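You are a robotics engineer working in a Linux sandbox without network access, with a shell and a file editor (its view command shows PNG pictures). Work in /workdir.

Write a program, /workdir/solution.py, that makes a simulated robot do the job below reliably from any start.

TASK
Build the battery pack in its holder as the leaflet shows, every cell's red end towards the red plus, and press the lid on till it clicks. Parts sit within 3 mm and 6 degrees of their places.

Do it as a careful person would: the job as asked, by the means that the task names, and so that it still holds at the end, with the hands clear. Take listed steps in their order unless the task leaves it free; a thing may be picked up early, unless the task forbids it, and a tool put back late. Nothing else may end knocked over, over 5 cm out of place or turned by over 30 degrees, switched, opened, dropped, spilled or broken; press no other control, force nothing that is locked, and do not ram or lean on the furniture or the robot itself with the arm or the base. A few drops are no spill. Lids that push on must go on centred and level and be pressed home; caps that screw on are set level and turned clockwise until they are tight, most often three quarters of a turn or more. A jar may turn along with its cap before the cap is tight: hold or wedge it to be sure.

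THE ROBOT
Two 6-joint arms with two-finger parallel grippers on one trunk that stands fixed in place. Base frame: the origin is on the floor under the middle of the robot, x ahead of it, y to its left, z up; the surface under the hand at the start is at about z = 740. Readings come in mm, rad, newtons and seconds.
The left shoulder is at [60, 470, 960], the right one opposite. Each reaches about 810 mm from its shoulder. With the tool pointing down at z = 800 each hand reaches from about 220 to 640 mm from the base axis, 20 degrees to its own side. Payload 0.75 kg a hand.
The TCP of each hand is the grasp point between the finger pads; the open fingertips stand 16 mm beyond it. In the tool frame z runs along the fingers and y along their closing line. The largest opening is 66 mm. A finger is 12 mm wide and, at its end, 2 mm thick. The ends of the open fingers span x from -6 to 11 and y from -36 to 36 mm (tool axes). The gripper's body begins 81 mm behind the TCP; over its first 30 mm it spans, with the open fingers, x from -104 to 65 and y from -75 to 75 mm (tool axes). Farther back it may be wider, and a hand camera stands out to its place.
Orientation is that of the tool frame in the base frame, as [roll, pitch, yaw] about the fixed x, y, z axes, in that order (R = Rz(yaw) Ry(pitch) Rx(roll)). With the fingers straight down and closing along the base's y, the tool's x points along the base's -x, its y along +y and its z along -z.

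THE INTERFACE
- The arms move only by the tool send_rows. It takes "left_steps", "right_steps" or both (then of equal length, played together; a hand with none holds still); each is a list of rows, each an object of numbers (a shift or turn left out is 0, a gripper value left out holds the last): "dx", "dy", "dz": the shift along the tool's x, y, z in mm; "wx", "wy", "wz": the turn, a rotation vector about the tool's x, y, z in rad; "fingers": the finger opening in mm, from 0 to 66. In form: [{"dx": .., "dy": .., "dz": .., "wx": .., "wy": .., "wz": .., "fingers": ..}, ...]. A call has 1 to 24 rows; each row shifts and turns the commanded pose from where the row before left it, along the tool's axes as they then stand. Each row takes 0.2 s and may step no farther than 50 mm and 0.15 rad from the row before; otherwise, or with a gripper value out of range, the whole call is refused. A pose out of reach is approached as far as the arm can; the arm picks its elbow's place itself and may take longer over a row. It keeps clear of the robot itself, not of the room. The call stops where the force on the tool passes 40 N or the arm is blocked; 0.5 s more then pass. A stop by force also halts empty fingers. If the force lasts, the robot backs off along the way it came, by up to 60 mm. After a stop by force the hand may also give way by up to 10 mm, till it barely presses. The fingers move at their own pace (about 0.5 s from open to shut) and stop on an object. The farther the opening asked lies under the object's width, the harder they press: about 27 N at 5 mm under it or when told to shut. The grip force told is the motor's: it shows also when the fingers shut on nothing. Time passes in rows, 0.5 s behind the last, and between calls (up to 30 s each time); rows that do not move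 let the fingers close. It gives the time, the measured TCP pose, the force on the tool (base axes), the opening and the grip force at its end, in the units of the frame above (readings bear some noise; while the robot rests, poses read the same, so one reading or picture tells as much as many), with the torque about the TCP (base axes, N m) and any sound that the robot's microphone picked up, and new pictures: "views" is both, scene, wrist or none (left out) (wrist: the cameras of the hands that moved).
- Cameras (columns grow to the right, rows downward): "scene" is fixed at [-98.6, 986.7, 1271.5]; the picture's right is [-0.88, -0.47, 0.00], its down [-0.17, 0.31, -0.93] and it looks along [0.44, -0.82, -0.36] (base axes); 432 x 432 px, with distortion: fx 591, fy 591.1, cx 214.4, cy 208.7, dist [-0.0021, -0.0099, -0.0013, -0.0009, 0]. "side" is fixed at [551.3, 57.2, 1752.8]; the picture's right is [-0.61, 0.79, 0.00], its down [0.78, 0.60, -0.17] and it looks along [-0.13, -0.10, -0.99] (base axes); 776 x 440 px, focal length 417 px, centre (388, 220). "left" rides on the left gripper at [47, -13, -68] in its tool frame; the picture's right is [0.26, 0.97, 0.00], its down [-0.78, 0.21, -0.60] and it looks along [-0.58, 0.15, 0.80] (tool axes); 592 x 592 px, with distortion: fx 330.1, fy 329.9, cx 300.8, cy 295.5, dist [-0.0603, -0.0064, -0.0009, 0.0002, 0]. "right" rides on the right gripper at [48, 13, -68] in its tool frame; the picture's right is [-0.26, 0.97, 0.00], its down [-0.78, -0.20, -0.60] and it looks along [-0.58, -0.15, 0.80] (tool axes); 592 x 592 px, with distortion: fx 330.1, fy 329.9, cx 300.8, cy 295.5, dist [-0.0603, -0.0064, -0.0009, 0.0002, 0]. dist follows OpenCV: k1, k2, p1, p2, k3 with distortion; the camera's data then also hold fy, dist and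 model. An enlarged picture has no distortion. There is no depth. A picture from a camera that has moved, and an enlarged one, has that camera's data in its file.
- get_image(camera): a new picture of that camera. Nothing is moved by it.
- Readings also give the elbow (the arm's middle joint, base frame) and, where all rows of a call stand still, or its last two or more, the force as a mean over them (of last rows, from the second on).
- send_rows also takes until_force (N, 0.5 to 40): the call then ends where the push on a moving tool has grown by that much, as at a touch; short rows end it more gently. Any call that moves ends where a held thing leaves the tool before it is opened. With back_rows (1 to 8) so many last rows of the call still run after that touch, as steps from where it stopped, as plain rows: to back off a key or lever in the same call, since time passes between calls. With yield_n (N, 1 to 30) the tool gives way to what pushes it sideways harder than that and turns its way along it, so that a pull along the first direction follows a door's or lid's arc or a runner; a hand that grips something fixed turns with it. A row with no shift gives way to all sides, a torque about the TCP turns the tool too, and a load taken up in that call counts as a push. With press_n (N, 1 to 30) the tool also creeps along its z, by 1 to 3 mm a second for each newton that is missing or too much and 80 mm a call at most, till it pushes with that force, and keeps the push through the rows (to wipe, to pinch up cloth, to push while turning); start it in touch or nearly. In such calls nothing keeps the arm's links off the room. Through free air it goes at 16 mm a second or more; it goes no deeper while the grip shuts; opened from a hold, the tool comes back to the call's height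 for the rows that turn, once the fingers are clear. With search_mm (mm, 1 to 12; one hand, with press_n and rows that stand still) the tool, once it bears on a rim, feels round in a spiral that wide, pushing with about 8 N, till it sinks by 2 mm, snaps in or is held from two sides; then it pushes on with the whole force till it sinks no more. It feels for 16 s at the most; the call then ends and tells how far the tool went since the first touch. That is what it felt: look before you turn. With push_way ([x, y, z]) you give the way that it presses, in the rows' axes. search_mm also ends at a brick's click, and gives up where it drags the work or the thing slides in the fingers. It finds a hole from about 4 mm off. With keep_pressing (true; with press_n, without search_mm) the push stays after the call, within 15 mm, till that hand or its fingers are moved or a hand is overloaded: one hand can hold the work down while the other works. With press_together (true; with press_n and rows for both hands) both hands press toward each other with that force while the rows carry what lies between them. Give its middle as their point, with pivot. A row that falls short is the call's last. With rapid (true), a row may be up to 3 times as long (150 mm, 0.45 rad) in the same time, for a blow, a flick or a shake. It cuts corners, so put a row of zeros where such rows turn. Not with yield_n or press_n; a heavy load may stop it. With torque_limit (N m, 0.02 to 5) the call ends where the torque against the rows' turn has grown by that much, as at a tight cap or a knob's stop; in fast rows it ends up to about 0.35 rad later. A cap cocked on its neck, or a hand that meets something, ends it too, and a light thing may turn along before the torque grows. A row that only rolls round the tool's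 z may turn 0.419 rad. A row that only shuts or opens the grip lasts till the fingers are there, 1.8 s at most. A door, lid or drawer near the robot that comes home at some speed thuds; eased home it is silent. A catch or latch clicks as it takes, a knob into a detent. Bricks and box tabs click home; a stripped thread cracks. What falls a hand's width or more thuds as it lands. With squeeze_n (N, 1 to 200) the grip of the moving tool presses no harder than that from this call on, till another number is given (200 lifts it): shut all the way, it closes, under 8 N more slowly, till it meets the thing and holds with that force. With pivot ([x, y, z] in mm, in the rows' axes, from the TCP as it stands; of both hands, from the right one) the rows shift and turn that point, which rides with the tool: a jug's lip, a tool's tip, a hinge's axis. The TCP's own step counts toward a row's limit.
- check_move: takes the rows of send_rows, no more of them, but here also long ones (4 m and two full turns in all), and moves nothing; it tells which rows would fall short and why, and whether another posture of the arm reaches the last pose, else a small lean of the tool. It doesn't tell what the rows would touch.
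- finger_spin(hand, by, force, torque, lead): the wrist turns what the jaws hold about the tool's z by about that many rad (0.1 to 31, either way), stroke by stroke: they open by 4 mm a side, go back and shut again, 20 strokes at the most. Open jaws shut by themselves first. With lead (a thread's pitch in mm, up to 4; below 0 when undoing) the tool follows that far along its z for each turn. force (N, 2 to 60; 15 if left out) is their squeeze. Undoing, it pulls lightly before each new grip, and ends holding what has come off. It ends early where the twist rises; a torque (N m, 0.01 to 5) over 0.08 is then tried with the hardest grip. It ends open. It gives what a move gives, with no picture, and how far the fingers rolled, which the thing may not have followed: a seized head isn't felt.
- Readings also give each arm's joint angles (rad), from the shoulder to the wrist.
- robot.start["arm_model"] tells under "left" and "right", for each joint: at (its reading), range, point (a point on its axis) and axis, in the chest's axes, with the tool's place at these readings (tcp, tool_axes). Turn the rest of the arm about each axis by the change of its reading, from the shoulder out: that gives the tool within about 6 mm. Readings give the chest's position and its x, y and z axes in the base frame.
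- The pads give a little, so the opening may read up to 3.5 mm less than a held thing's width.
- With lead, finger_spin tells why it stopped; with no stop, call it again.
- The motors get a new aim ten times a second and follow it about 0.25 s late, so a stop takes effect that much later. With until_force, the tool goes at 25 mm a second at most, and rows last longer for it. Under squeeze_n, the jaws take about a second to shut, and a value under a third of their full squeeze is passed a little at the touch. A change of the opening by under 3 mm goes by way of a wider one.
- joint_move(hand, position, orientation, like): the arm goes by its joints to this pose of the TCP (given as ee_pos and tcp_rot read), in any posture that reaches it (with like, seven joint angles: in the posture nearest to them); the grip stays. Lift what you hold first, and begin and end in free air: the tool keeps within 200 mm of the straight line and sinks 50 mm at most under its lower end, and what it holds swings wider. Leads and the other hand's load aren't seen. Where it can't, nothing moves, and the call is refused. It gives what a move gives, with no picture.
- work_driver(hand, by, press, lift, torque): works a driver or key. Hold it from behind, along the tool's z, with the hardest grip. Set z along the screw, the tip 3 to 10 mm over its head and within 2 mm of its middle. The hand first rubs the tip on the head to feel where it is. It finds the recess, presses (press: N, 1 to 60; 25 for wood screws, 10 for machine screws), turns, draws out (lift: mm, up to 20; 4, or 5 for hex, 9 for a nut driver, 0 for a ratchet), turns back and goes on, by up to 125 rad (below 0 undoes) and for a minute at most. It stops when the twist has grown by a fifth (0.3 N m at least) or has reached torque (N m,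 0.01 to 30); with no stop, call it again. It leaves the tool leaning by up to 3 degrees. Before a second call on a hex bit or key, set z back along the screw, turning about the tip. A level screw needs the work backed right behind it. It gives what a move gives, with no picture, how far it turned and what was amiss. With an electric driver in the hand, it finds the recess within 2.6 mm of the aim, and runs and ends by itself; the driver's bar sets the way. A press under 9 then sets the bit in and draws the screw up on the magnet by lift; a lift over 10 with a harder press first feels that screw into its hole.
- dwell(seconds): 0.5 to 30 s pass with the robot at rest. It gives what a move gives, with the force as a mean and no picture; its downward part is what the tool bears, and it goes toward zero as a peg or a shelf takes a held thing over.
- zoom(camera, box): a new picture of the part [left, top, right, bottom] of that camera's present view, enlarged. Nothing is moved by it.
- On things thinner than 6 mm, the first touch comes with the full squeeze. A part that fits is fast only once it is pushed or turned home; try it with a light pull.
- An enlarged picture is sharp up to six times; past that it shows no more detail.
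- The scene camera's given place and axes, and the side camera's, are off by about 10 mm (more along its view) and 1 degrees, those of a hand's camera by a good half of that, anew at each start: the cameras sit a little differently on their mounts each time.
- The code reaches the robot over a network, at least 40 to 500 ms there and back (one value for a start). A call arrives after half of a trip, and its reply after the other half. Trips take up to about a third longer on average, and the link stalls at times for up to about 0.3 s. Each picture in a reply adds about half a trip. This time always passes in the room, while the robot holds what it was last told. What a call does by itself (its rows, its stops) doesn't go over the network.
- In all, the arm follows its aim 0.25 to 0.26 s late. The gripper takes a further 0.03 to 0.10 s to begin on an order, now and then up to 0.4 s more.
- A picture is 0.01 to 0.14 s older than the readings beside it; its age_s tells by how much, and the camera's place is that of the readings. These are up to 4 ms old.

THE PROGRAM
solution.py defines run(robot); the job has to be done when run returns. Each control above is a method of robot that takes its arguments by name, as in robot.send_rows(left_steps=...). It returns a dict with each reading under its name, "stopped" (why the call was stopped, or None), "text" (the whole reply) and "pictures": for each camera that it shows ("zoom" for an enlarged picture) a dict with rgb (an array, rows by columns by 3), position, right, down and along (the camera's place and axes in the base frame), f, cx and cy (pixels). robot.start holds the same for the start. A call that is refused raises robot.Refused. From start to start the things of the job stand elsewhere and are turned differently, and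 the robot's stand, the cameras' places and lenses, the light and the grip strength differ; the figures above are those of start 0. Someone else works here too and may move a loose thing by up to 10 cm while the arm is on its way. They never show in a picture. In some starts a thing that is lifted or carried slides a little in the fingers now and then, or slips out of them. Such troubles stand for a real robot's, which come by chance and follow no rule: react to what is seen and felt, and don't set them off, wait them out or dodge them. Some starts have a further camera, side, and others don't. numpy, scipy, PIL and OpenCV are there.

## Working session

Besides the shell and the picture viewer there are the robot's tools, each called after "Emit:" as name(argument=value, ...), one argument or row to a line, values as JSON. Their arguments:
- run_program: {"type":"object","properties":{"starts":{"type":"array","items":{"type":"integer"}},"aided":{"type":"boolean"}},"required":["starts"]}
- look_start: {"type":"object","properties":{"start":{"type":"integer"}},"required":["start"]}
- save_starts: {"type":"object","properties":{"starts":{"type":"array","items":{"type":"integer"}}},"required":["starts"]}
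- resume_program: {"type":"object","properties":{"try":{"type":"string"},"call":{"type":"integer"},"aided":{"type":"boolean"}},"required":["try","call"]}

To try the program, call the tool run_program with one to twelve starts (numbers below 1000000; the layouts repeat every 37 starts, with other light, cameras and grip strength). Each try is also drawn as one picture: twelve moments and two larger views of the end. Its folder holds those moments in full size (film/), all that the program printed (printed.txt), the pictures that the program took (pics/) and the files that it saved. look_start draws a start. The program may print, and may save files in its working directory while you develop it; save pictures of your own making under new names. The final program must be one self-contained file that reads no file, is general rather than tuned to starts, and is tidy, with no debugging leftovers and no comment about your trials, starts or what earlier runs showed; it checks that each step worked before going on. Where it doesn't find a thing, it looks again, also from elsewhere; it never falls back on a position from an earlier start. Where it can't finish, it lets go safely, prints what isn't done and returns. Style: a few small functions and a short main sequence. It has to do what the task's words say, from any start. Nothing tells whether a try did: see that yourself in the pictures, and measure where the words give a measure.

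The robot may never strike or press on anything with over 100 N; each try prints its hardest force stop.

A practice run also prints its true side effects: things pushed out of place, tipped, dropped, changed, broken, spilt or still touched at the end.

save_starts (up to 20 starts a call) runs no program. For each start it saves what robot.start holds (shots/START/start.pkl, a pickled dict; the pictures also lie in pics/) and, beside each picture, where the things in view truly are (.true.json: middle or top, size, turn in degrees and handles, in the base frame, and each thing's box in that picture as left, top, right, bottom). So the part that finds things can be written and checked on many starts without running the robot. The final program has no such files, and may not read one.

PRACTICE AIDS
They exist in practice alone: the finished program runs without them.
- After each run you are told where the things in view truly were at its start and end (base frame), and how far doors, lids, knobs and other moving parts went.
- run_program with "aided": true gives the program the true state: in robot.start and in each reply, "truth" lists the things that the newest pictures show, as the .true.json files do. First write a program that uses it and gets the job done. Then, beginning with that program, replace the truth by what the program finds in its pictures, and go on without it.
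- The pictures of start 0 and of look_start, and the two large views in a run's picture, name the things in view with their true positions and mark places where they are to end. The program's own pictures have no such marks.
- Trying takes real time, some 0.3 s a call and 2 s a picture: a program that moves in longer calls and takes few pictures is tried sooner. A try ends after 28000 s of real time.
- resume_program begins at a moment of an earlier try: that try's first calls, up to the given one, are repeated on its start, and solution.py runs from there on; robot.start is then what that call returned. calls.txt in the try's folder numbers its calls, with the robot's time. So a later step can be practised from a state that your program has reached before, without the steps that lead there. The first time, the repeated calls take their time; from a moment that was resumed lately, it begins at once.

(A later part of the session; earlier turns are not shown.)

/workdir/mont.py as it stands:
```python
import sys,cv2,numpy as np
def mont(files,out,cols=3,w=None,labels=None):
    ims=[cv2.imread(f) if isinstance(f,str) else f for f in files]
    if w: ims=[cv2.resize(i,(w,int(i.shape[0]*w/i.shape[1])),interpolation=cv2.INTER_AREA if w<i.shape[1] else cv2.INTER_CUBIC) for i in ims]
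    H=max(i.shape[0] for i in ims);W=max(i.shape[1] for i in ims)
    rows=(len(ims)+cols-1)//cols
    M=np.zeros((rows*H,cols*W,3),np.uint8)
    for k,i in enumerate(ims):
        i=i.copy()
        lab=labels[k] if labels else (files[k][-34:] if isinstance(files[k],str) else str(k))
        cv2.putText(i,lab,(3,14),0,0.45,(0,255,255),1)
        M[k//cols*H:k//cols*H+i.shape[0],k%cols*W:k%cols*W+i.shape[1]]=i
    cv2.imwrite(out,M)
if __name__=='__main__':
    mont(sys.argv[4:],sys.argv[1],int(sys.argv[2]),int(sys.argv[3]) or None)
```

Emit:
run_program(
  starts=[0,33,6,11],
)

```text
start 0: the program ran to its end; ended at 846 s after 494 calls; force stops 0; side effects: none; picture: runs/018_start0/film.png
truly, at the start (base frame, mm): grey pack shell middle [347.0, -3.0, 746.0], turned -85.0 degrees; nickel contact plate middle [454.0, 308.0, 755.0], turned -89.0 degrees; nickel contact plate middle [455.0, 268.0, 755.0], turned -89.0 degrees; nickel contact plate middle [456.0, 228.0, 755.0], turned -89.0 degrees; nickel contact plate middle [456.0, 188.0, 755.0], turned -89.0 degrees; green guard board middle [510.0, 249.0, 755.0], turned -89.0 degrees; blue pack connector middle [358.0, 233.0, 749.0], turned 56.0 degrees; white thermal cutout middle [383.0, 326.0, 748.0], turned -137.0 degrees; lithium cell middle [413.0, -246.0, 755.0], turned -85.0 degrees; lithium cell middle [420.0, -330.0, 755.0], turned 95.0 degrees; lithium cell middle [450.0, -242.0, 755.0], turned -85.0 degrees; lithium cell middle [458.0, -326.0, 755.0], turned -85.0 degrees; lithium cell middle [488.0, -239.0, 755.0], turned 95.0 degrees; lithium cell middle [496.0, -323.0, 755.0], turned -85.0 degrees; lithium cell middle [526.0, -235.0, 755.0], turned 95.0 degrees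; lithium cell middle [534.0, -319.0, 755.0], turned -85.0 degrees
truly, at the end (base frame, mm): grey pack shell middle [509.0, -10.0, 754.0], turned -90.0 degrees; nickel contact plate middle [495.0, -113.0, 760.0], turned -90.0 degrees; nickel contact plate middle [495.0, -44.0, 760.0], turned -90.0 degrees; nickel contact plate middle [495.0, 25.0, 760.0], turned -91.0 degrees; nickel contact plate middle [495.0, 94.0, 760.0], turned -91.0 degrees; green guard board middle [539.0, 30.0, 760.0], turned -90.0 degrees; blue pack connector middle [539.0, -56.0, 760.0], turned 90.0 degrees; white thermal cutout middle [539.0, -97.0, 759.0], turned -89.0 degrees; lithium cell middle [413.0, -246.0, 755.0], turned -85.0 degrees; lithium cell middle [420.0, -330.0, 755.0], turned 95.0 degrees; lithium cell middle [450.0, -242.0, 755.0], turned -85.0 degrees; lithium cell middle [458.0, -326.0, 755.0], turned -85.0 degrees; lithium cell middle [488.0, -239.0, 755.0], turned 95.0 degrees; lithium cell middle [496.0, -323.0, 755.0], turned -85.0 degrees; lithium cell middle [526.0, -235.0, 755.0], turned 95.0 degrees; lithium cell middle [534.0, -319.0, 755.0], turned -85.0 degrees
seated 8 calls 494

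start 33: the program ran to its end; ended at 882 s after 470 calls; force stops 0; side effects: none; picture: runs/018_start33/film.png
truly, at the start (base frame, mm): grey pack shell middle [409.0, -61.0, 746.0], turned -114.0 degrees; nickel contact plate middle [549.0, 278.0, 755.0], turned -95.0 degrees; nickel contact plate middle [546.0, 238.0, 755.0], turned -95.0 degrees; nickel contact plate middle [542.0, 198.0, 755.0], turned -95.0 degrees; nickel contact plate middle [538.0, 158.0, 755.0], turned -95.0 degrees; green guard board middle [598.0, 213.0, 755.0], turned -95.0 degrees; blue pack connector middle [440.0, 249.0, 749.0], turned -8.0 degrees; white thermal cutout middle [357.0, 99.0, 748.0], turned 50.0 degrees; lithium cell middle [407.0, -266.0, 755.0], turned -89.0 degrees; lithium cell middle [408.0, -350.0, 755.0], turned 91.0 degrees; lithium cell middle [445.0, -266.0, 755.0], turned -89.0 degrees; lithium cell middle [446.0, -350.0, 755.0], turned -89.0 degrees; lithium cell middle [483.0, -265.0, 755.0], turned 91.0 degrees; lithium cell middle [484.0, -349.0, 755.0], turned -89.0 degrees; lithium cell middle [521.0, -265.0, 755.0], turned 91.0 degrees; lithium cell middle [522.0, -349.0, 755.0], turned -89.0 degrees
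truly, at the end (base frame, mm): grey pack shell middle [551.0, -59.0, 758.0], turned -93.0 degrees; nickel contact plate middle [396.0, 21.0, 744.0], turned -74.0 degrees; nickel contact plate middle [377.0, 36.0, 741.0], turned -65.0 degrees; nickel contact plate middle [540.0, -31.0, 774.0], turned -90.0 degrees; nickel contact plate middle [542.0, 45.0, 765.0], turned -93.0 degrees; green guard board middle [598.0, 216.0, 755.0], turned -96.0 degrees; blue pack connector middle [440.0, 249.0, 749.0], turned -8.0 degrees; white thermal cutout middle [357.0, 99.0, 748.0], turned 50.0 degrees; lithium cell middle [407.0, -266.0, 755.0], turned -89.0 degrees; lithium cell middle [408.0, -350.0, 755.0], turned 91.0 degrees; lithium cell middle [445.0, -266.0, 755.0], turned -89.0 degrees; lithium cell middle [446.0, -350.0, 755.0], turned -89.0 degrees; lithium cell middle [483.0, -265.0, 755.0], turned 91.0 degrees; lithium cell middle [484.0, -349.0, 755.0], turned -89.0 degrees; lithium cell middle [521.0, -265.0, 755.0], turned 91.0 degrees; lithium cell middle [522.0, -349.0, 755.0], turned -89.0 degrees
Traceback (most recent call last):
  File "solution.py", line 1309, in run
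    install(world, kind, base, local)
    ~~~~~~~^^^^^^^^^^^^^^^^^^^^^^^^^^
  File "solution.py", line 1212, in install
    raise Trouble(f"a {kind} could not be put in")
<run_path>.Trouble: a plate could not be put in

seated 3 calls 470

start 6: the program ran to its end; ended at 613 s after 311 calls; force stops 0; side effects: none; picture: runs/018_start6/film.png
truly, at the start (base frame, mm): grey pack shell middle [357.0, 49.0, 746.0], turned -99.0 degrees; nickel contact plate middle [425.0, 365.0, 755.0], turned -81.0 degrees; nickel contact plate middle [431.0, 325.0, 755.0], turned -81.0 degrees; nickel contact plate middle [438.0, 286.0, 755.0], turned -81.0 degrees; nickel contact plate middle [444.0, 246.0, 755.0], turned -81.0 degrees; green guard board middle [489.0, 314.0, 755.0], turned -81.0 degrees; blue pack connector middle [617.0, 203.0, 749.0], turned 62.0 degrees; white thermal cutout middle [539.0, 230.0, 748.0], turned -115.0 degrees; lithium cell middle [446.0, -181.0, 755.0], turned -82.0 degrees; lithium cell middle [458.0, -264.0, 755.0], turned 98.0 degrees; lithium cell middle [484.0, -176.0, 755.0], turned -82.0 degrees; lithium cell middle [496.0, -259.0, 755.0], turned -82.0 degrees; lithium cell middle [521.0, -170.0, 755.0], turned 98.0 degrees; lithium cell middle [534.0, -253.0, 755.0], turned -82.0 degrees; lithium cell middle [559.0, -165.0, 755.0], turned 98.0 degrees; lithium cell middle [571.0, -248.0, 755.0], turned -82.0 degrees
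truly, at the end (base frame, mm): grey pack shell middle [508.0, 40.0, 754.0], turned -90.0 degrees; nickel contact plate middle [493.0, 143.0, 760.0], turned 90.0 degrees; nickel contact plate middle [493.0, 74.0, 760.0], turned 90.0 degrees; nickel contact plate middle [493.0, 5.0, 760.0], turned 90.0 degrees; nickel contact plate middle [336.0, 21.0, 741.0], turned -11.0 degrees; green guard board middle [489.0, 314.0, 755.0], turned -81.0 degrees; blue pack connector middle [617.0, 203.0, 749.0], turned 62.0 degrees; white thermal cutout middle [539.0, 230.0, 748.0], turned -115.0 degrees; lithium cell middle [446.0, -181.0, 755.0], turned -82.0 degrees; lithium cell middle [458.0, -264.0, 755.0], turned 98.0 degrees; lithium cell middle [484.0, -176.0, 755.0], turned -82.0 degrees; lithium cell middle [496.0, -259.0, 755.0], turned -82.0 degrees; lithium cell middle [521.0, -170.0, 755.0], turned 98.0 degrees; lithium cell middle [534.0, -253.0, 755.0], turned -82.0 degrees; lithium cell middle [559.0, -165.0, 755.0], turned 98.0 degrees; lithium cell middle [571.0, -248.0, 755.0], turned -82.0 degrees
Traceback (most recent call last):
  File "solution.py", line 1309, in run
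    install(world, kind, base, local)
    ~~~~~~~^^^^^^^^^^^^^^^^^^^^^^^^^^
  File "solution.py", line 1212, in install
    raise Trouble(f"a {kind} could not be put in")
<run_path>.Trouble: a plate could not be put in

seated 4 calls 311

start 11: the program ran to its end; ended at 1331 s after 691 calls; force stops 0; side effects: none; picture: runs/018_start11/film.png
truly, at the start (base frame, mm): grey pack shell middle [302.0, -128.0, 746.0], turned -88.0 degrees; nickel contact plate middle [373.0, 249.0, 755.0], turned -97.0 degrees; nickel contact plate middle [368.0, 209.0, 755.0], turned -97.0 degrees; nickel contact plate middle [363.0, 170.0, 755.0], turned -97.0 degrees; nickel contact plate middle [359.0, 130.0, 755.0], turned -97.0 degrees; green guard board middle [420.0, 183.0, 755.0], turned -97.0 degrees; blue pack connector middle [491.0, 166.0, 749.0], turned 169.0 degrees; white thermal cutout middle [259.0, 129.0, 748.0], turned 84.0 degrees; lithium cell middle [427.0, -283.0, 755.0], turned -85.0 degrees; lithium cell middle [435.0, -367.0, 755.0], turned 95.0 degrees; lithium cell middle [465.0, -280.0, 755.0], turned -85.0 degrees; lithium cell middle [473.0, -363.0, 755.0], turned -85.0 degrees; lithium cell middle [503.0, -276.0, 755.0], turned 95.0 degrees; lithium cell middle [511.0, -360.0, 755.0], turned -85.0 degrees; lithium cell middle [541.0, -273.0, 755.0], turned 95.0 degrees; lithium cell middle [548.0, -357.0, 755.0], turned -85.0 degrees
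truly, at the end (base frame, mm): grey pack shell middle [459.0, -60.0, 754.0], turned -90.0 degrees; nickel contact plate middle [285.0, -18.0, 741.0], turned 29.0 degrees; nickel contact plate middle [277.0, -14.0, 752.0], turned 52.0 degrees; nickel contact plate middle [445.0, -24.0, 760.0], turned -90.0 degrees; nickel contact plate middle [444.0, 44.0, 760.0], turned -90.0 degrees; green guard board middle [421.0, 183.0, 755.0], turned -97.0 degrees; blue pack connector middle [491.0, 166.0, 749.0], turned 169.0 degrees; white thermal cutout middle [259.0, 129.0, 748.0], turned 84.0 degrees; lithium cell middle [427.0, -283.0, 755.0], turned -85.0 degrees; lithium cell middle [435.0, -367.0, 755.0], turned 95.0 degrees; lithium cell middle [465.0, -280.0, 755.0], turned -85.0 degrees; lithium cell middle [473.0, -363.0, 755.0], turned -85.0 degrees; lithium cell middle [503.0, -276.0, 755.0], turned 95.0 degrees; lithium cell middle [511.0, -360.0, 755.0], turned -85.0 degrees; lithium cell middle [541.0, -273.0, 755.0], turned 95.0 degrees; lithium cell middle [548.0, -357.0, 755.0], turned -85.0 degrees
Traceback (most recent call last):
  File "solution.py", line 1309, in run
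    install(world, kind, base, local)
    ~~~~~~~^^^^^^^^^^^^^^^^^^^^^^^^^^
  File "solution.py", line 1212, in install
    raise Trouble(f"a {kind} could not be put in")
<run_path>.Trouble: a plate could not be put in

seated 3 calls 691
```

```bash
cd /workdir && for s in 0 33 6 11; do echo == $s; grep -E "PLAN|above|down|rest|put |CHECK|stopped|TEXT" runs/018_start$s/log.txt | cut -c1-170 | head -$([ $s = 0 ] && echo 60 || echo 42); done
```

```text
== 0
[73] CHECKPOINT surveyed real 301 cpu 28
[73] PLAN shell 3.5 right at (351.0 0.4 738.4 | 0.2 -0.2 -85.1) grip (20.4 -11.1 19.5 | 0.0 28.0 0.0) stop False
[84] put shell [1.42] (0.0 0.0 0.0 | 0.0 0.0 0.0)
[98] above [-0.64 -1.2  -4.74 -1.3   0.11  0.57]
[100] down 2.31 [-1.21 -1.04  2.31 -1.45 -0.    0.95]
[105] rest shell True [ 0.07  0.16  0.84 -0.25 -0.2   0.  ]
[105] CHECKPOINT shell real 365 cpu 31
[105] PLAN plate 0.5 left at (463.8 191.2 755.0 | 0.0 -0.0 1.3) grip (-7.1 0.0 18.3 | 0.0 14.0 180.0) stop False
[120] put plate [1.36] (0.0 0.0 0.0 | 0.0 0.0 0.0)
[134] above [-0.28  0.31 -5.51  0.67  0.62 -0.32]
[139] down 1.29 [ 1.87 -0.27  1.29  0.35 -0.14 -0.18]
[144] rest plate True [ 0.02 -0.99  0.05  0.76  0.1   0.02]
[144] CHECKPOINT plate real 445 cpu 34
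[144] PLAN plate 2.22 left at (461.7 232.0 755.0 | 0.0 -0.0 1.5) grip (-17.8 0.0 17.9 | 0.0 21.0 180.0) stop False
[159] put plate [0.97] (0.0 0.0 0.0 | 0.0 0.0 0.0)
[173] above [ 1.11  0.31 -3.16  0.71 -0.64  0.27]
[177] down 0.3 [ 1.81  0.43  0.31 -0.1  -1.58  0.23]
[182] rest plate True [-0.63 -0.4   0.06  0.36  0.03  0.7 ]
[182] CHECKPOINT plate real 521 cpu 37
[182] PLAN plate 5.81 left at (457.4 273.2 755.0 | -0.0 -0.0 1.4) grip (-22.2 0.0 15.4 | 0.0 42.0 180.0) stop False
[195] put plate [3.49] (0.0 0.3 0.0 | -3.0 0.0 0.0)
[209] above [ 0.67  0.58 -3.82  1.09 -0.39  0.27]
[211] down 0.1 [ 1.91  0.14  0.12  1.09 -0.49  0.36]
[216] rest plate True [-0.58  0.06 -0.03  0.08 -0.51  0.57]
[216] CHECKPOINT plate real 594 cpu 39
[216] PLAN plate 5.73 left at (456.3 312.3 755.0 | 0.0 -0.0 1.5) grip (7.1 0.0 18.3 | 0.0 14.0 0.0) stop (335.7 0.0 749.0 | 0.0 0.0 100.0)
[230] put plate [0.27] (0.0 0.0 0.0 | 0.0 0.0 0.0)
[241] above [-0.24 -0.04 -0.93 -0.68  0.44  0.1 ]
[241] down 0.57 [-0.24 -0.04  0.57 -0.68  0.44  0.1 ]
[246] rest plate True [ 0.43  1.12  0.02 -0.84  0.19  0.29]
[246] PLAN plate 0.46 right at (334.5 0.3 749.0 | -0.8 0.2 100.3) grip (-8.8 0.0 17.9 | 0.0 21.0 180.0) stop False
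[261] put plate [0.2] (0.0 0.0 0.0 | 0.0 0.0 0.0)
[277] above [-0.69  0.58 -7.86 -0.4   0.81  0.16]
[279] down -0.7 [-0.65  0.61 -0.7  -0.56  0.98  0.15]
[284] rest plate True [ 0.78  0.25  0.04 -0.18  0.24  0.05]
[284] CHECKPOINT plate real 744 cpu 43
[284] PLAN board 3.2 left at (513.3 252.7 755.0 | 0.0 0.0 -88.4) grip (-11.9 0.0 15.4 | 0.0 35.0 180.0) stop False
[298] put board [2.5] (0.0 -0.3 0.1 | 4.0 0.0 0.0)
[312] above [-0.49 -0.1  -5.23  0.33  0.01  0.29]
[315] down 0.25 [ 0.78  0.25  0.23  1.22 -0.94  0.37]
[320] rest board True [ 0.21  0.08  0.19 -0.16 -0.14  0.04]
[320] CHECKPOINT board real 821 cpu 45
[320] PLAN connector 7.54 left at (360.9 236.1 748.9 | -0.1 -0.0 -124.6) grip (-7.1 0.0 18.3 | 0.0 14.0 180.0) stop (335.9 25.0 749.0 | 0.0 0.0 -80.0)
[334] put connector [0.11] (0.0 0.0 0.0 | 0.0 0.0 0.0)
[348] above [-0.32 -1.39  0.27  0.68 -1.29  0.24]
[350] down 1.66 [ 0.03 -1.07  1.66  0.68 -1.28  0.02]
[361] above [-0.32  0.26  0.08 -0.08  0.16  0.27]
[363] down 1.39 [ 0.49  0.41  1.39  0.13 -0.37  0.41]
[368] rest connector True [-0.3  -1.8   0.19 -1.27 -0.78  0.1 ]
[368] PLAN connector 2.41 right at (334.0 25.0 749.2 | -1.3 -0.8 -79.9) grip (10.4 0.0 17.3 | 0.0 28.0 0.0) stop False
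[382] put connector [1.9] (0.0 -0.8 1.2 | 8.0 0.0 0.0)
[388] above [-0.33 -0.86 -4.09 -0.36  0.57  0.15]
[392] down -0.19 [ 0.75  0.59 -0.28  0.36  1.1  -0.57]
[394] TEXT ['stopped in row 4 (right hand): the held thing left the tool; the commanded pose is now the measured one']
[394] stopped stopped in row 4 (right hand): the held thing left the tool; the commanded pose is now the measured one
[397] rest connector True [ 0.03 -0.46  0.48  0.41 -0.15 -0.06]
[397] CHECKPOINT connector real 970 cpu 49
[397] PLAN cutout 6.91 left at (386.7 329.9 748.5 | -0.0 -0.0 -137.0) grip (-7.1 0.0 18.3 | 0.0 14.0 180.0) stop (336.1 0.0 748.5 | 0.0 0.0 -80.0)
[410] put cutout [0.35] (0.0 0.0 0.0 | 0.0 0.0 0.0)
[418] above [ 2.29  1.73  1.14  0.46 -0.52  0.22]
== 33
[76] CHECKPOINT surveyed real 302 cpu 31
[76] PLAN shell 5.23 right at (407.0 -60.1 739.6 | 0.1 -0.3 -114.1) grip (18.8 -11.1 20.1 | 0.0 21.0 0.0) stop False
[88] put shell [2.7] (0.0 0.0 0.0 | 0.0 0.0 0.0)
[102] above [-0.19 -0.47 -5.78 -0.67 -0.22  0.03]
[106] down 0.77 [-0.99  0.64  0.77 -0.33  0.29  0.18]
[111] rest shell True [ 0.36 -0.46  0.96 -0.07 -0.07  0.01]
[111] CHECKPOINT shell real 370 cpu 34
[111] PLAN plate 2.59 left at (539.3 157.4 755.0 | -0.0 -0.0 -5.8) grip (-19.4 0.0 17.3 | 0.0 28.0 180.0) stop False
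[127] put plate [1.27] (0.0 0.0 0.0 | 0.0 0.0 0.0)
[141] above [  0.56  -0.49 -10.2   -0.06  -0.53  -0.76]
[143] down 1.07 [ 0.76 -0.39  1.07 -0.17 -0.7  -0.72]
[148] rest plate True [ 0.03  1.96 -0.13 -1.28 -0.78 -2.14]
[148] CHECKPOINT plate real 444 cpu 36
[148] PLAN plate 8.88 left at (543.2 197.7 755.0 | -0.0 -0.0 -5.7) grip (-7.1 0.0 18.3 | 0.0 14.0 180.0) stop (380.1 0.0 749.0 | 0.0 0.0 0.0)
[160] put plate [0.59] (0.0 0.0 0.0 | 0.0 0.0 0.0)
[174] above [ 0.54 -0.23 -0.52  0.1  -0.56 -0.02]
[176] down 0.88 [ 0.34 -0.13  0.88  0.16 -0.56 -0.13]
[181] rest plate True [ 0.39  3.84 -0.36 -2.06 -0.46 -1.09]
[181] PLAN plate 3.35 right at (380.6 3.9 748.6 | -2.1 -0.5 -1.1) grip (-20.9 0.0 16.4 | 0.0 35.0 180.0) stop False
[194] put plate [1.49] (0.0 0.0 0.0 | 0.0 0.0 0.0)
[201] above [ 1.43  1.06  3.    0.67 -0.93  0.24]
[203] down 14.78 [ 1.22  1.05 14.78  1.38 -1.8   0.11]
[209] above [ 1.87  1.57  2.6   0.37 -0.85 -0.11]
[211] down 14.24 [ 1.44  0.99 14.25  0.88 -1.42 -0.12]
[217] above [ 1.15  1.51  2.12 -0.28 -0.53  0.07]
[219] down 13.85 [ 1.51  1.6  13.85  0.45 -1.28  0.11]
[226] above [ 1.08  0.67  2.14  0.16 -1.12  0.03]
[228] down 13.55 [ 0.82  0.46 13.56  0.7  -1.81  0.17]
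[234] above [ 1.82  1.29  1.49 -0.36 -0.62  0.01]
[236] down 12.97 [ 1.82  1.03 12.98  0.24 -1.25 -0.06]
[242] rest plate True [ 0.01 -1.49 -0.08  0.93  0.14 -0.58]
[242] CHECKPOINT plate real 625 cpu 42
[242] PLAN plate 7.08 left at (547.6 237.3 755.0 | 0.0 -0.0 -5.8) grip (-7.1 0.0 18.3 | 0.0 14.0 180.0) stop (380.2 25.0 749.0 | 0.0 0.0 20.0)
[256] put plate [0.51] (0.0 0.0 0.0 | 0.0 0.0 0.0)
[268] above [ 0.17 -0.36 -0.72 -1.03 -0.41 -0.16]
[270] down 0.78 [ 0.32  0.07  0.78 -1.2  -0.41 -0.04]
[275] rest plate False [0. 0. 0. 0. 0. 0.]
[339] PLAN plate 17.3 left at (551.7 277.6 755.0 | 0.0 -0.0 -5.7) grip (3.3 0.0 18.3 | 0.0 -0.0 0.0) stop (380.2 25.0 749.0 | 0.0 0.0 80.0)
[351] put plate [0.61] (0.0 0.0 0.0 | 0.0 0.0 0.0)
[359] above [-3.38 -0.62  1.93 -0.74 -0.15 -0.54]
[361] down 3.47 [-3.11 -0.41  3.47 -1.15  0.66 -0.94]
[369] above [-1.71 -0.28  1.96 -1.3   1.09 -0.13]
== 6
[74] CHECKPOINT surveyed real 304 cpu 30
[74] PLAN shell 2.41 left at (346.0 -16.2 739.1 | -0.4 -0.1 -97.7) grip (-8.8 -11.1 20.1 | 0.0 21.0 180.0) stop False
[95] put shell [0.94] (0.0 0.0 0.0 | 0.0 0.0 0.0)
[103] above [ 0.02  0.42 -3.15  0.31 -0.11  0.11]
[106] down 1.44 [ 0.6   0.93  1.44  1.17 -0.88  0.62]
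[111] rest shell True [-0.41 -0.28  1.04 -1.02 -0.07  0.03]
[111] CHECKPOINT shell real 371 cpu 33
[111] PLAN plate 0.12 left at (421.4 368.0 755.0 | -0.0 -0.0 -170.2) grip (-7.1 0.0 18.3 | 0.0 14.0 180.0) stop False
[125] put plate [0.66] (0.0 0.0 0.0 | 0.0 0.0 0.0)
[133] above [ 0.17  0.27 -1.13 -0.36 -0.29 -0.3 ]
[137] down 0.52 [ 1.88 -0.5   0.55 -0.44 -0.77  0.11]
[142] rest plate True [-0.6  -1.76  0.17  1.12  0.02  0.32]
[142] CHECKPOINT plate real 436 cpu 36
[142] PLAN plate 0.59 left at (428.4 328.3 755.0 | 0.0 -0.0 -170.2) grip (-8.8 0.0 17.9 | 0.0 21.0 180.0) stop False
[154] put plate [0.4] (0.0 0.0 0.0 | 0.0 0.0 0.0)
[163] above [ 0.17 -0.42 -3.79 -0.01 -0.19  0.09]
[166] down -1.0 [ 1.28 -0.14 -0.99 -0.18 -0.63  0.28]
[171] rest plate True [-0.36 -0.26  0.13  0.12  0.01  0.08]
[171] CHECKPOINT plate real 498 cpu 39
[171] PLAN plate 2.48 left at (435.5 288.9 755.0 | 0.0 -0.0 -170.2) grip (-19.4 0.0 17.3 | 0.0 28.0 180.0) stop False
[183] put plate [1.38] (0.0 0.0 0.0 | 0.0 0.0 0.0)
[198] above [ 1.7   2.35 -6.47 -0.56 -0.68  0.22]
[201] down 0.5 [ 1.25  0.7   0.51 -0.47 -0.97  0.83]
[206] rest plate True [-0.31  0.2   0.02 -0.17 -0.12  0.02]
[206] CHECKPOINT plate real 567 cpu 41
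[206] PLAN plate 6.28 left at (442.6 249.5 755.0 | 0.0 -0.0 -170.2) grip (5.2 0.0 18.4 | 0.0 7.0 0.0) stop (330.6 25.0 749.0 | 0.0 0.0 80.0)
[219] put plate [0.12] (0.0 0.0 0.0 | 0.0 0.0 0.0)
[235] above [-0.2  -0.06 -2.1  -0.62  0.23 -0.26]
[235] down -0.6 [-0.2  -0.06 -0.6  -0.62  0.23 -0.26]
[240] rest plate True [ 0.03 -0.07 -0.01  0.03  0.01  0.02]
[240] PLAN plate 1.14 right at (330.6 25.0 749.0 | 0.0 0.0 80.0) grip (-8.8 0.0 17.9 | 0.0 21.0 180.0) stop False
    raise Trouble(f"a {kind} could not be put in")
<run_path>.Trouble: a plate could not be put in
== 11
[80] CHECKPOINT surveyed real 297 cpu 27
[80] PLAN shell 1.8 right at (297.5 -130.3 740.3 | -0.7 0.1 -88.6) grip (5.2 -11.1 20.6 | 0.0 7.0 0.0) stop False
[88] PLAN shell 1.57 right at (314.7 -69.4 739.9 | -0.2 -0.2 -92.8) grip (5.2 -11.1 20.6 | 0.0 7.0 0.0) stop False
[100] put shell [0.52] (0.0 0.0 0.0 | 0.0 0.0 0.0)
[114] above [ 0.77  1.75 -5.31  1.14  0.14  0.1 ]
[116] down 2.1 [ 0.58  1.78  2.1   1.65  0.42 -0.21]
[121] rest shell True [ 0.52 -0.21  0.7  -0.66  0.13 -0.09]
[121] CHECKPOINT shell real 379 cpu 33
[121] PLAN plate 0.65 left at (361.4 126.9 755.0 | -0.0 0.0 -8.1) grip (-7.1 0.0 18.3 | 0.0 14.0 180.0) stop False
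[137] put plate [0.72] (0.0 0.0 0.0 | 0.0 0.0 0.0)
[147] above [-0.37  0.14 -3.87  0.62  0.02  0.06]
[149] down 0.39 [-0.04  0.38  0.39  0.22 -0.13 -0.18]
[154] rest plate True [-0.04 -0.38  0.06  0.2  -0.13  0.11]
[154] CHECKPOINT plate real 444 cpu 36
[154] PLAN plate 2.74 left at (367.1 166.4 755.0 | -0.0 0.0 -8.1) grip (-13.2 0.0 15.4 | 0.0 42.0 180.0) stop False
[167] put plate [1.28] (0.0 0.0 0.0 | 0.0 0.0 0.0)
[176] above [ 0.29 -0.11 -5.58  0.41  0.1  -0.03]
[177] down 0.24 [-0.49  0.39  0.24  0.7   0.11 -0.  ]
[182] rest plate True [ 0.29  1.61  0.23 -1.02 -0.59 -0.06]
[182] CHECKPOINT plate real 499 cpu 38
[182] PLAN plate 5.36 left at (378.8 245.1 755.0 | -0.0 0.0 -8.1) grip (7.1 0.0 18.3 | 0.0 14.0 0.0) stop (280.8 -25.0 749.0 | 0.0 0.0 140.0)
[194] put plate [0.2] (0.0 0.0 0.0 | 0.0 0.0 0.0)
[209] above [-0.23 -0.54 -0.92 -0.03  0.58 -0.01]
[209] down 0.58 [-0.23 -0.54  0.58 -0.03  0.58 -0.01]
[214] rest plate True [-0.45  0.47  0.03 -0.29 -0.22  0.13]
[214] PLAN plate 0.16 right at (280.8 -25.7 749.0 | -0.3 -0.2 140.2) grip (-7.1 0.0 18.3 | 0.0 14.0 180.0) stop False
[284] PLAN plate 15.36 left at (373.2 205.5 755.0 | -0.0 0.0 -8.0) grip (7.1 0.0 18.3 | 0.0 14.0 0.0) stop (280.8 -25.0 749.0 | 0.0 0.0 140.0)
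[297] put plate [0.19] (0.0 0.0 0.0 | 0.0 0.0 0.0)
[304] above [-1.88  2.07  1.86 -0.39  0.45 -0.5 ]
[306] down 3.36 [-2.    1.68  3.36  0.19  1.12 -0.47]
[312] above [-2.07  1.78  1.97  0.19  0.9   0.17]
[314] TEXT ["left hand out of reach, approached as far as the arm can: row 1 (row 1: the arm would meet the robot's body; short by 4.0 mm and 0.0 rad)"]
[314] down 3.46 [-2.1   1.42  3.46  0.61  1.51  0.11]
[321] above [-3.91  1.97  1.82  0.68  1.14 -0.06]
[323] TEXT ["left hand out of reach, approached as far as the arm can: row 1 (row 1: the arm would meet the robot's body; short by 6.0 mm and 0.0 rad)"]
[323] down 3.38 [-3.01  0.05  3.38  1.26  1.31  0.99]
[330] above [-0.97  0.5   1.85  0.13  0.83 -0.98]
[332] TEXT ["left hand out of reach, approached as far as the arm can: row 1 (row 1: the arm would meet the robot's body; short by 3.0 mm and 0.0 rad)"]
[332] down 3.37 [-1.05  0.46  3.37  0.24  0.89 -0.9 ]
[340] above [-2.3   0.68  1.79  0.82  0.67  0.4 ]
[341] TEXT ["left hand out of reach, approached as far as the arm can: row 1 (row 1: the arm would meet the robot's body; short by 5.0 mm and 0.0 rad)"]
[342] TEXT ["left hand out of reach, approached as far as the arm can: row 1 (row 1: the arm would meet the robot's body; short by 4.0 mm and 0.0 rad)"]
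```

```bash
cd /workdir && awk -F'[][]' '$2>=232 && $2<=250' runs/018_start6/log.txt | cut -c1-190 | grep -v "see plate.*way 9.0 (5\|see plate.*way 9.0 (4"; echo; awk -F'[][]' '$2>=163 && $2<=177' runs/018_start0/log.txt | cut -c1-190
```

```text
[232]  S l t438 miss 1 0 -1 0 0 1 | lag 7 1 -9 5 -3 1 | F [  6. -12.   5.] step -1 0 2 0 0 -1 [-0.26 -0.91 -0.  ]
[233]  S l t439 miss 1 0 -1 0 1 0 | lag 8 2 -11 5 -2 1 | F [ 2. -9.  5.] step -1 0 2 0 -1 -1 [-0.17 -0.71  0.  ]
[234]  S l t440 miss 0 0 -1 0 0 0 | lag 8 2 -12 5 -2 1 | F [ 2. -9.  3.] step -1 0 2 0 -1 -1 [-0.07 -0.51 -0.  ]
[235]  S l t441 miss 0 -1 0 0 1 0 | lag 8 2 -12 5 -1 1 | F [  6. -13.   3.] step 0 0 1 0 -1 0 [ 0.02 -0.21  0.3 ]
[235] above [-0.2  -0.06 -2.1  -0.62  0.23 -0.26]
[235] down -0.6 [-0.2  -0.06 -0.6  -0.62  0.23 -0.26]
[237]  F l t445 miss -11 -4 -3 -5 8 4 | lag -4 30 11 9 -7 -9 | F [-2.  1. -7.] step 0 -27 -2 -2 29 3 
[238]  F l t446 miss -1 -1 0 -1 0 4 | lag -6 32 13 13 -15 -10 | F [-2.  1. -6.] step 0 -37 -7 -3 43 5 
[240] view left tool (339.0 35.5 806.4 | -179.1 -7.1 -99.7) open 65.7
[240]   see holder 0.46/9 way 9.0 (505.5 43.7 739.8 | 0.0 0.0 -89.4) [ 0.07 -0.05 -0.06 -0.01  0.02 -0.03]
[240]   NOT shell 0.00/0 way 9.0 (505.2 43.6 748.7 | -0.5 -0.1 -89.4) [-0.  0. -0.  0.  0.  0.]
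[240]   see plate 0.45/27 way 9.0 (330.7 25.0 749.0 | 0.0 0.0 80.0) [ 0.05 -0.09 -0.03  0.04  0.02  0.02]
[240] rest plate True [ 0.03 -0.07 -0.01  0.03  0.01  0.02]
[240] PLAN plate 1.14 right at (330.6 25.0 749.0 | 0.0 0.0 80.0) grip (-8.8 0.0 17.9 | 0.0 21.0 180.0) stop False
[242]  F l t455 miss -19 -18 5 7 -3 -13 | lag -21 16 3 20 -19 -19 | F [10. -3.  2.] step -675 -1058 741 -93 415 -2328 
[244]  F r t463 miss 4 5 9 -5 0 0 | lag -6 -15 4 -2 5 -4 | F [-1. -3.  5.] step 733 1092 -707 212 -694 2632 
[246] view right tool (326.4 15.5 795.9 | -179.8 -20.3 80.3) open 65.9
[246]   NOT plate 0.43/28 way 9.0 (329.4 25.2 749.0 | -0.1 -0.1 79.8) [-0.01  1.24 -0.03 -0.11 -0.08 -0.25]
[247]  F r t467 miss 6 13 -18 -13 5 9 | lag 2 38 -6 -3 -2 5 | F [ 0.  1. -7.] step -57 -135 -262 -18 533 -307 
[248] view right tool (341.1 1.1 929.6 | 179.8 -14.5 100.2) open 65.9
[248]   NOT plate 0.51/16 way 1.0 (447.9 26.2 755.0 | -0.0 -0.0 90.7) 
[248]   NOT plate 0.47/17 way 1.0 (450.6 84.7 755.0 | 0.0 0.0 90.6) 
[248]   NOT plate 0.00/0 way 1.0 (494.6 9.0 755.0 | 0.0 0.0 0.0) 
[249]  F r t470 miss 4 1 6 -2 -7 4 | lag -5 30 -2 4 -1 -5 | F [ 9. 16.  2.] step 120 -184 175 -234 -177 156 
[250] view right tool (315.4 7.2 973.1 | 164.3 -14.4 104.1) open 65.9
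[250]   NOT plate 0.59/8 way 1.0 (514.9 -165.7 755.0 | -0.0 0.0 99.5) 
[250]   NOT plate 0.53/12 way 1.0 (449.9 118.9 755.0 | 0.0 -0.0 91.3) 
[250]   NOT plate 0.00/0 way 1.0 (497.6 78.7 755.0 | 0.0 0.0 0.0) 

[163] view left tool (475.9 28.7 791.3 | 179.3 -23.6 0.1) open 2.0
[163]   see holder 0.58/137 way 9.0 (510.9 -5.4 739.7 | -0.0 -0.1 -89.9) [-0.1  -0.21 -0.37 -0.04 -0.02  0.03]
[163]   see shell 0.75/452 way 9.0 (510.6 -4.9 748.9 | -0.2 -0.1 -89.8) [-0.39 -0.17 -0.25 -0.14 -0.    0.01]
[163]   see plate 0.90/29 way 9.0 (499.4 97.4 760.1 | 0.2 0.2 0.2) [ 0.03 -0.24 -0.12 -0.32 -0.03  0.01]
[163]   see plate 0.94/17 way 9.0 (497.2 28.2 776.6 | 0.4 -0.5 0.2) [ 0.13 -0.05 -0.39  0.24 -0.01  0.02]
[163] square [ 2.19  1.31 -4.51 -0.47  0.61 -0.01]
[164]  S l t355 miss -6 1 1 8 3 -10 | lag -1 -13 10 6 4 0 | F [-15.  18.   4.] step -4 15 -10 0 0 -4 [ 0.88  2.94 -3.23]
[165]  S l t356 miss -1 1 -2 0 1 -3 | lag -7 -13 7 6 -1 -9 | F [-15.  19.   3.] step 4 4 -7 -1 0 3 [0.88 0.21 0.3 ]
[166]  S l t357 miss -1 1 -4 2 2 1 | lag -7 -4 -11 8 8 -8 | F [ 4. -4.  3.] step 2 0 2 -2 0 5 [ 0.48 -0.2   0.01]
[167]  S l t358 miss 0 0 -2 -3 1 1 | lag -7 -2 -13 5 10 -7 | F [ 4. -5.  2.] step 0 0 2 0 -1 1 [ 0.6  -0.1  -0.04]
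[168]  S l t360 miss -1 0 -2 0 0 -1 | lag -8 -1 -15 5 10 -8 | F [ 5. -5.  3.] step 0 0 2 0 -1 1 [ 0.7 -0.  -0.1]
[169]  S l t360 miss -1 1 -2 0 1 0 | lag -8 0 -17 5 11 -8 | F [ 7. -7.  3.] step 1 0 2 0 -1 1 [ 0.7   0.02 -0.2 ]
[170]  S l t362 miss 0 0 1 -6 -4 4 | lag -8 1 -16 -1 7 -4 | F [ 13. -13.   3.] step 1 0 2 0 -1 1 [ 1.02 -0.06 -0.25]
[171]  S l t363 miss -1 0 -2 0 0 -1 | lag -9 2 -18 0 7 -6 | F [ 12. -13.   3.] step 1 0 2 0 0 1 [ 1.11  0.04 -0.1 ]
[172]  S l t364 miss -1 0 -2 0 1 -2 | lag -10 4 -21 0 8 -7 | F [ 14. -14.   3.] step 1 0 3 0 -1 2 [ 1.11  0.14 -0.1 ]
[173]  S l t365 miss -1 -2 2 -2 -4 2 | lag -12 3 -19 -1 4 -6 | F [ 15. -15.   2.] step 1 0 3 0 -1 2 [1.1  0.31 0.06]
[173] above [ 1.11  0.31 -3.16  0.71 -0.64  0.27]
[174]  S l t366 miss -2 2 -6 2 7 -3 | lag -13 -4 -25 1 12 -9 | F [12. -9.  4.] step 1 0 16 -6 -22 11 [1.02 0.58 0.77]
[175]  S l t367 miss -2 2 -2 -2 0 -2 | lag -15 -11 -27 -1 13 -12 | F [ 8. -6.  6.] step 2 0 16 -7 -23 13 [ 1.23  0.59 -0.13]
[176]  S l t368 miss -2 -1 2 -4 -4 3 | lag -17 -13 -25 -4 8 -8 | F [ 12. -10.   9.] step 2 0 3 -1 -2 4 [1.41 0.52 0.69]
[177]  S l t369 miss -2 0 1 -5 -5 2 | lag -18 -12 -25 -8 4 -7 | F [ 18. -16.   7.] step 2 0 2 0 0 2 [1.81 0.44 0.3 ]
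[177] down 0.3 [ 1.81  0.43  0.31 -0.1  -1.58  0.23]
```

```bash
cd /workdir && awk -F'[][]' '($2>=178 && $2<=182) || ($2>=122 && $2<=144)' runs/018_start0/log.txt | cut -c1-170; python show.py s=1.3 cols=2 018_start0 163 182
```

```text
[122] view left tool (487.7 96.1 805.6 | 179.8 -16.7 -0.4) open 2.0
[122]   see holder 0.68/131 way 9.0 (509.5 -5.5 740.7 | -0.2 -0.2 -90.1) [-0.53 -2.3   0.61 -0.2  -0.17 -0.07]
[122]   see shell 0.67/270 way 9.0 (511.3 -6.1 749.4 | -0.0 -0.1 -89.9) [ 0.69  0.42  0.52  0.15  0.14 -0.05]
[122]   see plate 0.89/13 way 9.0 (498.4 95.9 790.1 | 0.6 0.1 -0.1) [ 0.02 -0.06 -0.42  0.28  0.26 -0.03]
[123]  F l t302 miss 6 7 -8 0 4 -2 | lag 2 -7 -17 10 11 -12 | F [ 2. -2.  3.] step -8 15 18 3 -43 2 
[124] view left tool (487.1 95.4 790.2 | 179.4 -16.8 -0.5) open 2.0
[124]   see holder 0.65/111 way 9.0 (511.0 -5.3 740.2 | 0.0 -0.1 -90.0) [-0.16 -0.48  0.07 -0.01 -0.05  0.05]
[124]   see shell 0.71/249 way 9.0 (511.5 -6.1 749.3 | -0.1 -0.1 -90.0) [ 0.19  0.13  0.17  0.03  0.09 -0.04]
[124]   see plate 0.90/13 way 9.0 (496.8 94.9 774.9 | 0.3 0.2 -0.5) [ 0.02 -0.05 -0.36  0.22  0.13 -0.01]
[124] square [ 3.47  3.01 -2.95 -0.46 -0.11  0.53]
[125]  S l t304 miss -3 0 1 3 1 -2 | lag 2 -12 -1 9 6 -5 | F [-6.  5.  4.] step -8 11 -8 2 0 -7 [ 0.24  1.52 -1.2 ]
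[126]  S l t305 miss -1 0 3 -1 0 1 | lag -4 -11 2 9 3 -10 | F [-5.  5.  4.] step 2 2 -3 0 0 1 [ 0.03  1.32 -0.89]
[127]  S l t306 miss -1 0 3 2 0 -1 | lag -5 -11 5 10 1 -12 | F [-8.  8.  4.] step 1 2 -3 0 0 1 [-0.51  1.13 -1.14]
[128]  S l t307 miss 0 1 2 0 -1 1 | lag -5 -10 7 10 -2 -11 | F [-13.  13.   3.] step 1 2 -4 0 1 0 [-0.42  0.62 -0.89]
[129]  S l t308 miss 0 -1 2 0 -2 -2 | lag -5 -11 9 10 -4 -13 | F [-11.  13.   3.] step 0 2 -4 0 2 0 [-0.43  0.2  -0.1 ]
[130]  S l t309 miss 1 0 -3 -2 -1 4 | lag -4 -11 6 7 -4 -8 | F [-14.  15.   2.] step 0 1 -2 0 1 0 [ 0.51 -1.14  0.89]
[131]  S l t310 miss 0 0 -4 0 0 1 | lag 1 -1 -12 8 6 -5 | F [ 2. -3.  2.] step 0 0 3 0 0 -1 [ 0.61 -1.24  0.  ]
[132]  S l t311 miss -1 0 -2 2 -1 -3 | lag 0 0 -14 10 7 -8 | F [ 7. -7.  1.] step -1 0 4 0 0 0 [ 0.77 -0.21 -0.54]
[133]  S l t312 miss 0 -1 4 -1 -2 1 | lag -6 1 -10 11 4 -14 | F [ 8. -7.  1.] step 0 0 2 0 0 1 [-0.38  0.72 -1.43]
[134]  S l t313 miss 0 0 0 0 0 -2 | lag -6 -10 4 11 1 -15 | F [-13.  15.   2.] step 0 1 -2 0 0 0 [-0.28  0.3  -0.2 ]
[134] above [-0.28  0.31 -5.51  0.67  0.62 -0.32]
[135]  S l t314 miss 1 -1 1 -3 1 3 | lag -5 -12 5 9 5 -13 | F [-12.  14.   4.] step 0 10 -6 0 0 1 [-0.31  0.04  0.7 ]
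[136]  S l t315 miss -1 -4 0 0 0 -1 | lag 0 -15 5 8 7 -8 | F [-10.  11.   6.] step 0 6 -2 0 -3 0 [ 0.69 -0.31  2.23]
[137]  S l t317 miss -1 -3 -4 -4 2 1 | lag -1 -12 -14 8 9 -12 | F [ 5. -5. 10.] step -1 0 17 0 -25 1 [ 1.95 -0.3   1.31]
[138]  S l t318 miss -1 0 -6 -2 3 -2 | lag -8 -11 -20 8 12 -14 | F [ 9. -7.  9.] step 2 0 7 0 -3 9 [ 1.85 -0.27  1.34]
[139]  S l t319 miss -1 0 -7 -4 5 0 | lag -8 -8 -27 5 17 -14 | F [10. -9. 10.] step 2 0 7 0 -4 3 [ 1.88 -0.27  1.29]
[139] down 1.29 [ 1.87 -0.27  1.29  0.35 -0.14 -0.18]
[141]  F l t322 miss -1 -1 4 -5 2 8 | lag -2 30 8 5 -2 5 | F [ 2. -2. -7.] step 0 -25 -3 6 27 -10 
[142]  F l t324 miss -1 -1 2 -1 1 3 | lag -3 30 6 8 -2 0 | F [-2.  3. -9.] step 0 -34 -8 9 41 -14 
[144] view left tool (489.1 96.1 812.2 | 179.3 -17.5 -0.1) open 65.9
[144]   see holder 0.66/132 way 9.0 (510.8 -5.2 740.2 | -0.1 -0.0 -90.0) [-0.23 -0.59  0.08 -0.1  -0.    0.05]
[144]   see shell 0.69/276 way 9.0 (510.8 -5.3 749.1 | -0.0 -0.0 -90.0) [-0.68 -0.69  0.02  0.03  0.08 -0.02]
[144]   see plate 0.91/27 way 9.0 (500.0 97.2 760.5 | 0.7 0.1 0.1) [ 0.01 -1.06  0.04  0.79  0.11  0.03]
[144] rest plate True [ 0.02 -0.99  0.05  0.76  0.1   0.02]
[144] CHECKPOINT plate real 445 cpu 34
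[144] PLAN plate 2.22 left at (461.7 232.0 755.0 | 0.0 -0.0 1.5) grip (-17.8 0.0 17.9 | 0.0 21.0 180.0) stop False
[179]  F l t372 miss 3 4 2 -3 4 1 | lag -4 34 -11 0 0 2 | F [ 13. -16.  -8.] step 0 -25 0 8 23 -13 
[180]  F l t374 miss 0 7 -6 -1 9 4 | lag -4 37 1 2 4 5 | F [-2.  4. -8.] step 0 -34 -4 11 35 -19 
[182] view left tool (467.0 28.1 801.4 | 179.9 -23.6 -0.7) open 65.9
[182]   see holder 0.59/131 way 9.0 (510.8 -5.4 740.6 | 0.0 -0.1 -89.9) [-0.04 -0.25  0.51  0.01 -0.04  0.03]
[182]   see shell 0.77/472 way 9.0 (510.6 -5.8 749.2 | -0.2 -0.1 -89.9) [ 0.7  -0.07  0.12 -0.07 -0.01 -0.02]
[182]   see plate 0.95/28 way 9.0 (498.8 28.8 760.7 | 0.3 0.2 0.8) [-0.66 -0.43  0.06  0.37  0.03  0.71]
[182] rest plate True [-0.63 -0.4   0.06  0.36  0.03  0.7 ]
[182] CHECKPOINT plate real 521 cpu 37
[182] PLAN plate 5.81 left at (457.4 273.2 755.0 | -0.0 -0.0 1.4) grip (-22.2 0.0 15.4 | 0.0 42.0 180.0) stop False
```

View /workdir/tmp/m.png

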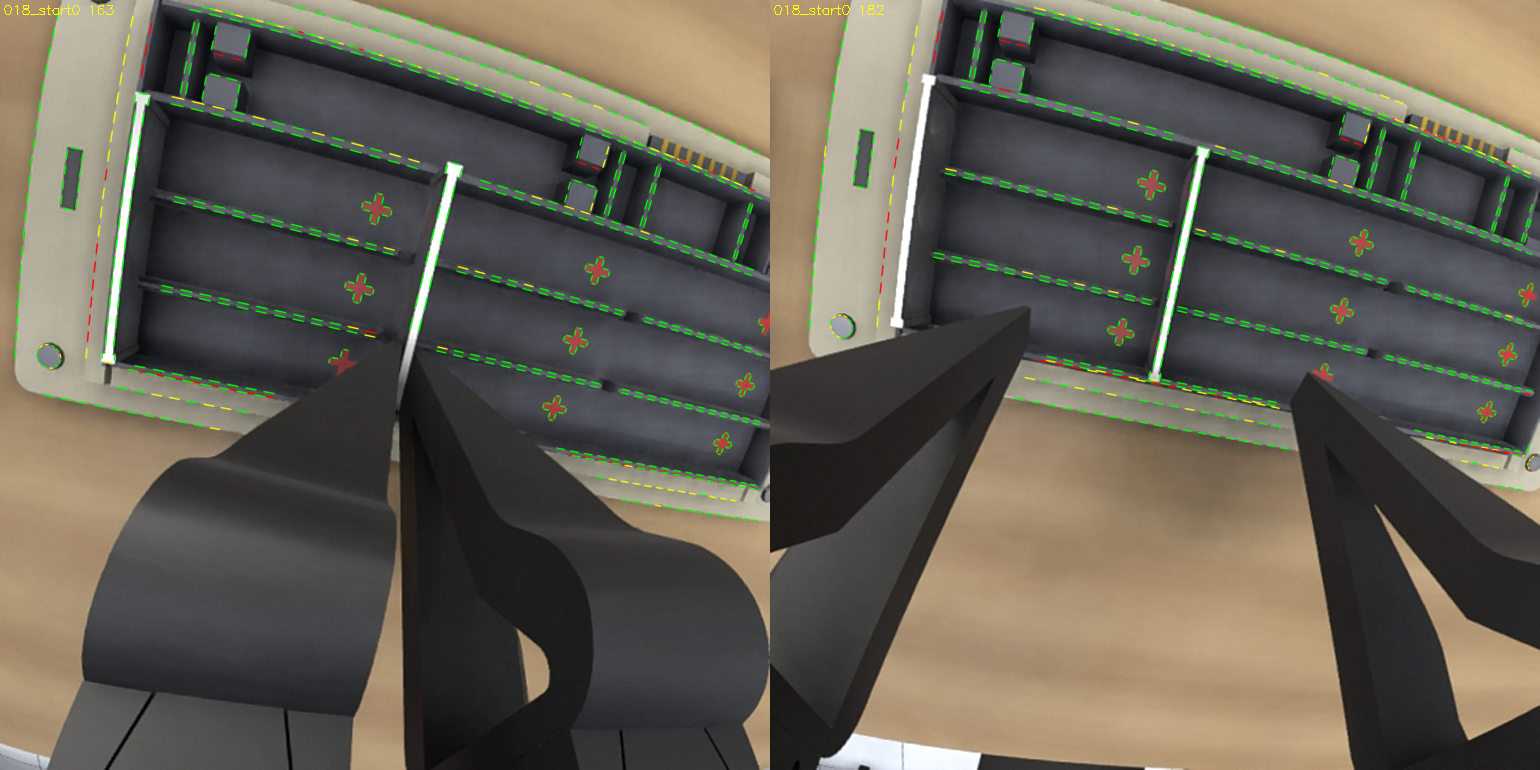

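```bash
cd /workdir && grep -E " shell |shifted" runs/018_start33/log.txt | awk -F'[][]' '$2>=88 && $2<=250' | cut -c1-150; python show.py s=.8 cols=3 018_start33 111 148 198 018_start6 240 246 018_start33 275
```

```text
[88]   see shell 0.63/324 way 9.0 (404.6 -62.5 772.6 | 0.2 -0.7 -114.0) [-1.37 -0.31  0.01 -0.14  0.    0.16]
[88] put shell [2.7] (0.0 0.0 0.0 | 0.0 0.0 0.0)
[90]   see shell 0.59/322 way 9.0 (554.5 -60.5 773.8 | -0.2 0.2 -90.4) [-0.1  -0.07 -0.18 -0.1   0.11 -0.04]
[92]   see shell 0.60/322 way 9.0 (555.7 -61.4 757.6 | -0.3 -0.1 -90.3) [-0.01 -0.    0.05 -0.06 -0.15  0.01]
[111]   see shell 0.62/437 way 9.0 (554.9 -61.1 749.0 | -0.0 -0.1 -90.4) [ 0.39 -0.49  1.13 -0.07 -0.06  0.01]
[111] rest shell True [ 0.36 -0.46  0.96 -0.07 -0.07  0.01]
[111] CHECKPOINT shell real 370 cpu 34
[127]   see shell 0.45/15 way 9.0 (554.9 -61.2 748.9 | -0.0 -0.1 -90.4) [ 0.02 -0.04  0.11  0.01  0.02  0.  ]
[127] shifted 0.88 0.97
[129]   see shell 0.55/202 way 9.0 (554.7 -61.4 748.8 | -0.1 -0.1 -90.4) [ 0.48  0.02 -0.05 -0.07 -0.09 -0.02]
[131]   see shell 0.57/199 way 9.0 (554.6 -61.4 748.8 | -0.1 -0.2 -90.3) [ 0.21 -0.09 -0.02 -0.08 -0.08  0.  ]
[148]   NOT shell 0.27/210 way 9.0 (554.2 -61.2 748.9 | -0.1 -0.1 -90.3) [-0.1  -0.5   0.13  0.   -0.03  0.02]
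[160]   NOT shell 0.00/0 way 9.0 (554.7 -61.2 748.8 | -0.1 -0.1 -90.4) [ 0.  0. -0. -0.  0. -0.]
[162]   NOT shell 0.00/0 way 9.0 (554.7 -61.3 748.8 | -0.1 -0.1 -90.4) [ 0.  0. -0.  0. -0. -0.]
[164]   NOT shell 0.00/0 way 9.0 (554.7 -61.3 748.8 | -0.1 -0.1 -90.4) [ 0.  0. -0. -0. -0.  0.]
[181]   NOT shell 0.00/0 way 9.0 (554.7 -61.3 748.8 | -0.1 -0.1 -90.4) [ 0.  0. -0. -0. -0.  0.]
[181] shifted 0.12 0.85
[194]   NOT shell 0.00/0 way 9.0 (555.1 -61.3 748.8 | -0.1 -0.1 -90.4) [-0. -0. -0.  0.  0.  0.]
[194] shifted 0.76 0.9
[196]   NOT shell 0.21/434 way 9.0 (554.3 -59.9 748.6 | -0.1 -0.1 -90.3) [-1.55 -0.64 -0.19  0.02  0.04  0.05]
[198]   NOT shell 0.22/388 way 9.0 (554.4 -60.0 748.6 | -0.1 -0.1 -90.4) [-1.43 -0.51 -0.19 -0.02  0.01  0.01]
[206]   NOT shell 0.20/416 way 9.0 (554.0 -60.7 748.6 | -0.1 -0.1 -90.3) [-0.83 -0.92 -0.19  0.02  0.05  0.06]
[214]   NOT shell 0.21/421 way 9.0 (554.0 -61.1 748.5 | -0.1 -0.2 -90.4) [-0.41 -0.83 -0.3  -0.05 -0.03 -0.06]
[222]   NOT shell 0.21/410 way 9.0 (554.1 -60.7 748.5 | -0.2 -0.2 -90.5) [-0.88 -0.77 -0.27 -0.07 -0.05 -0.16]
[231]   NOT shell 0.23/415 way 9.0 (553.7 -61.6 748.7 | -0.1 -0.2 -90.4) [-0.07 -1.06 -0.04  0.04 -0.02 -0.05]
[242]   NOT shell 0.21/430 way 9.0 (554.2 -61.1 749.2 | -0.0 -0.1 -90.3) [-0.56 -0.59  0.42  0.06  0.02  0.07]
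```

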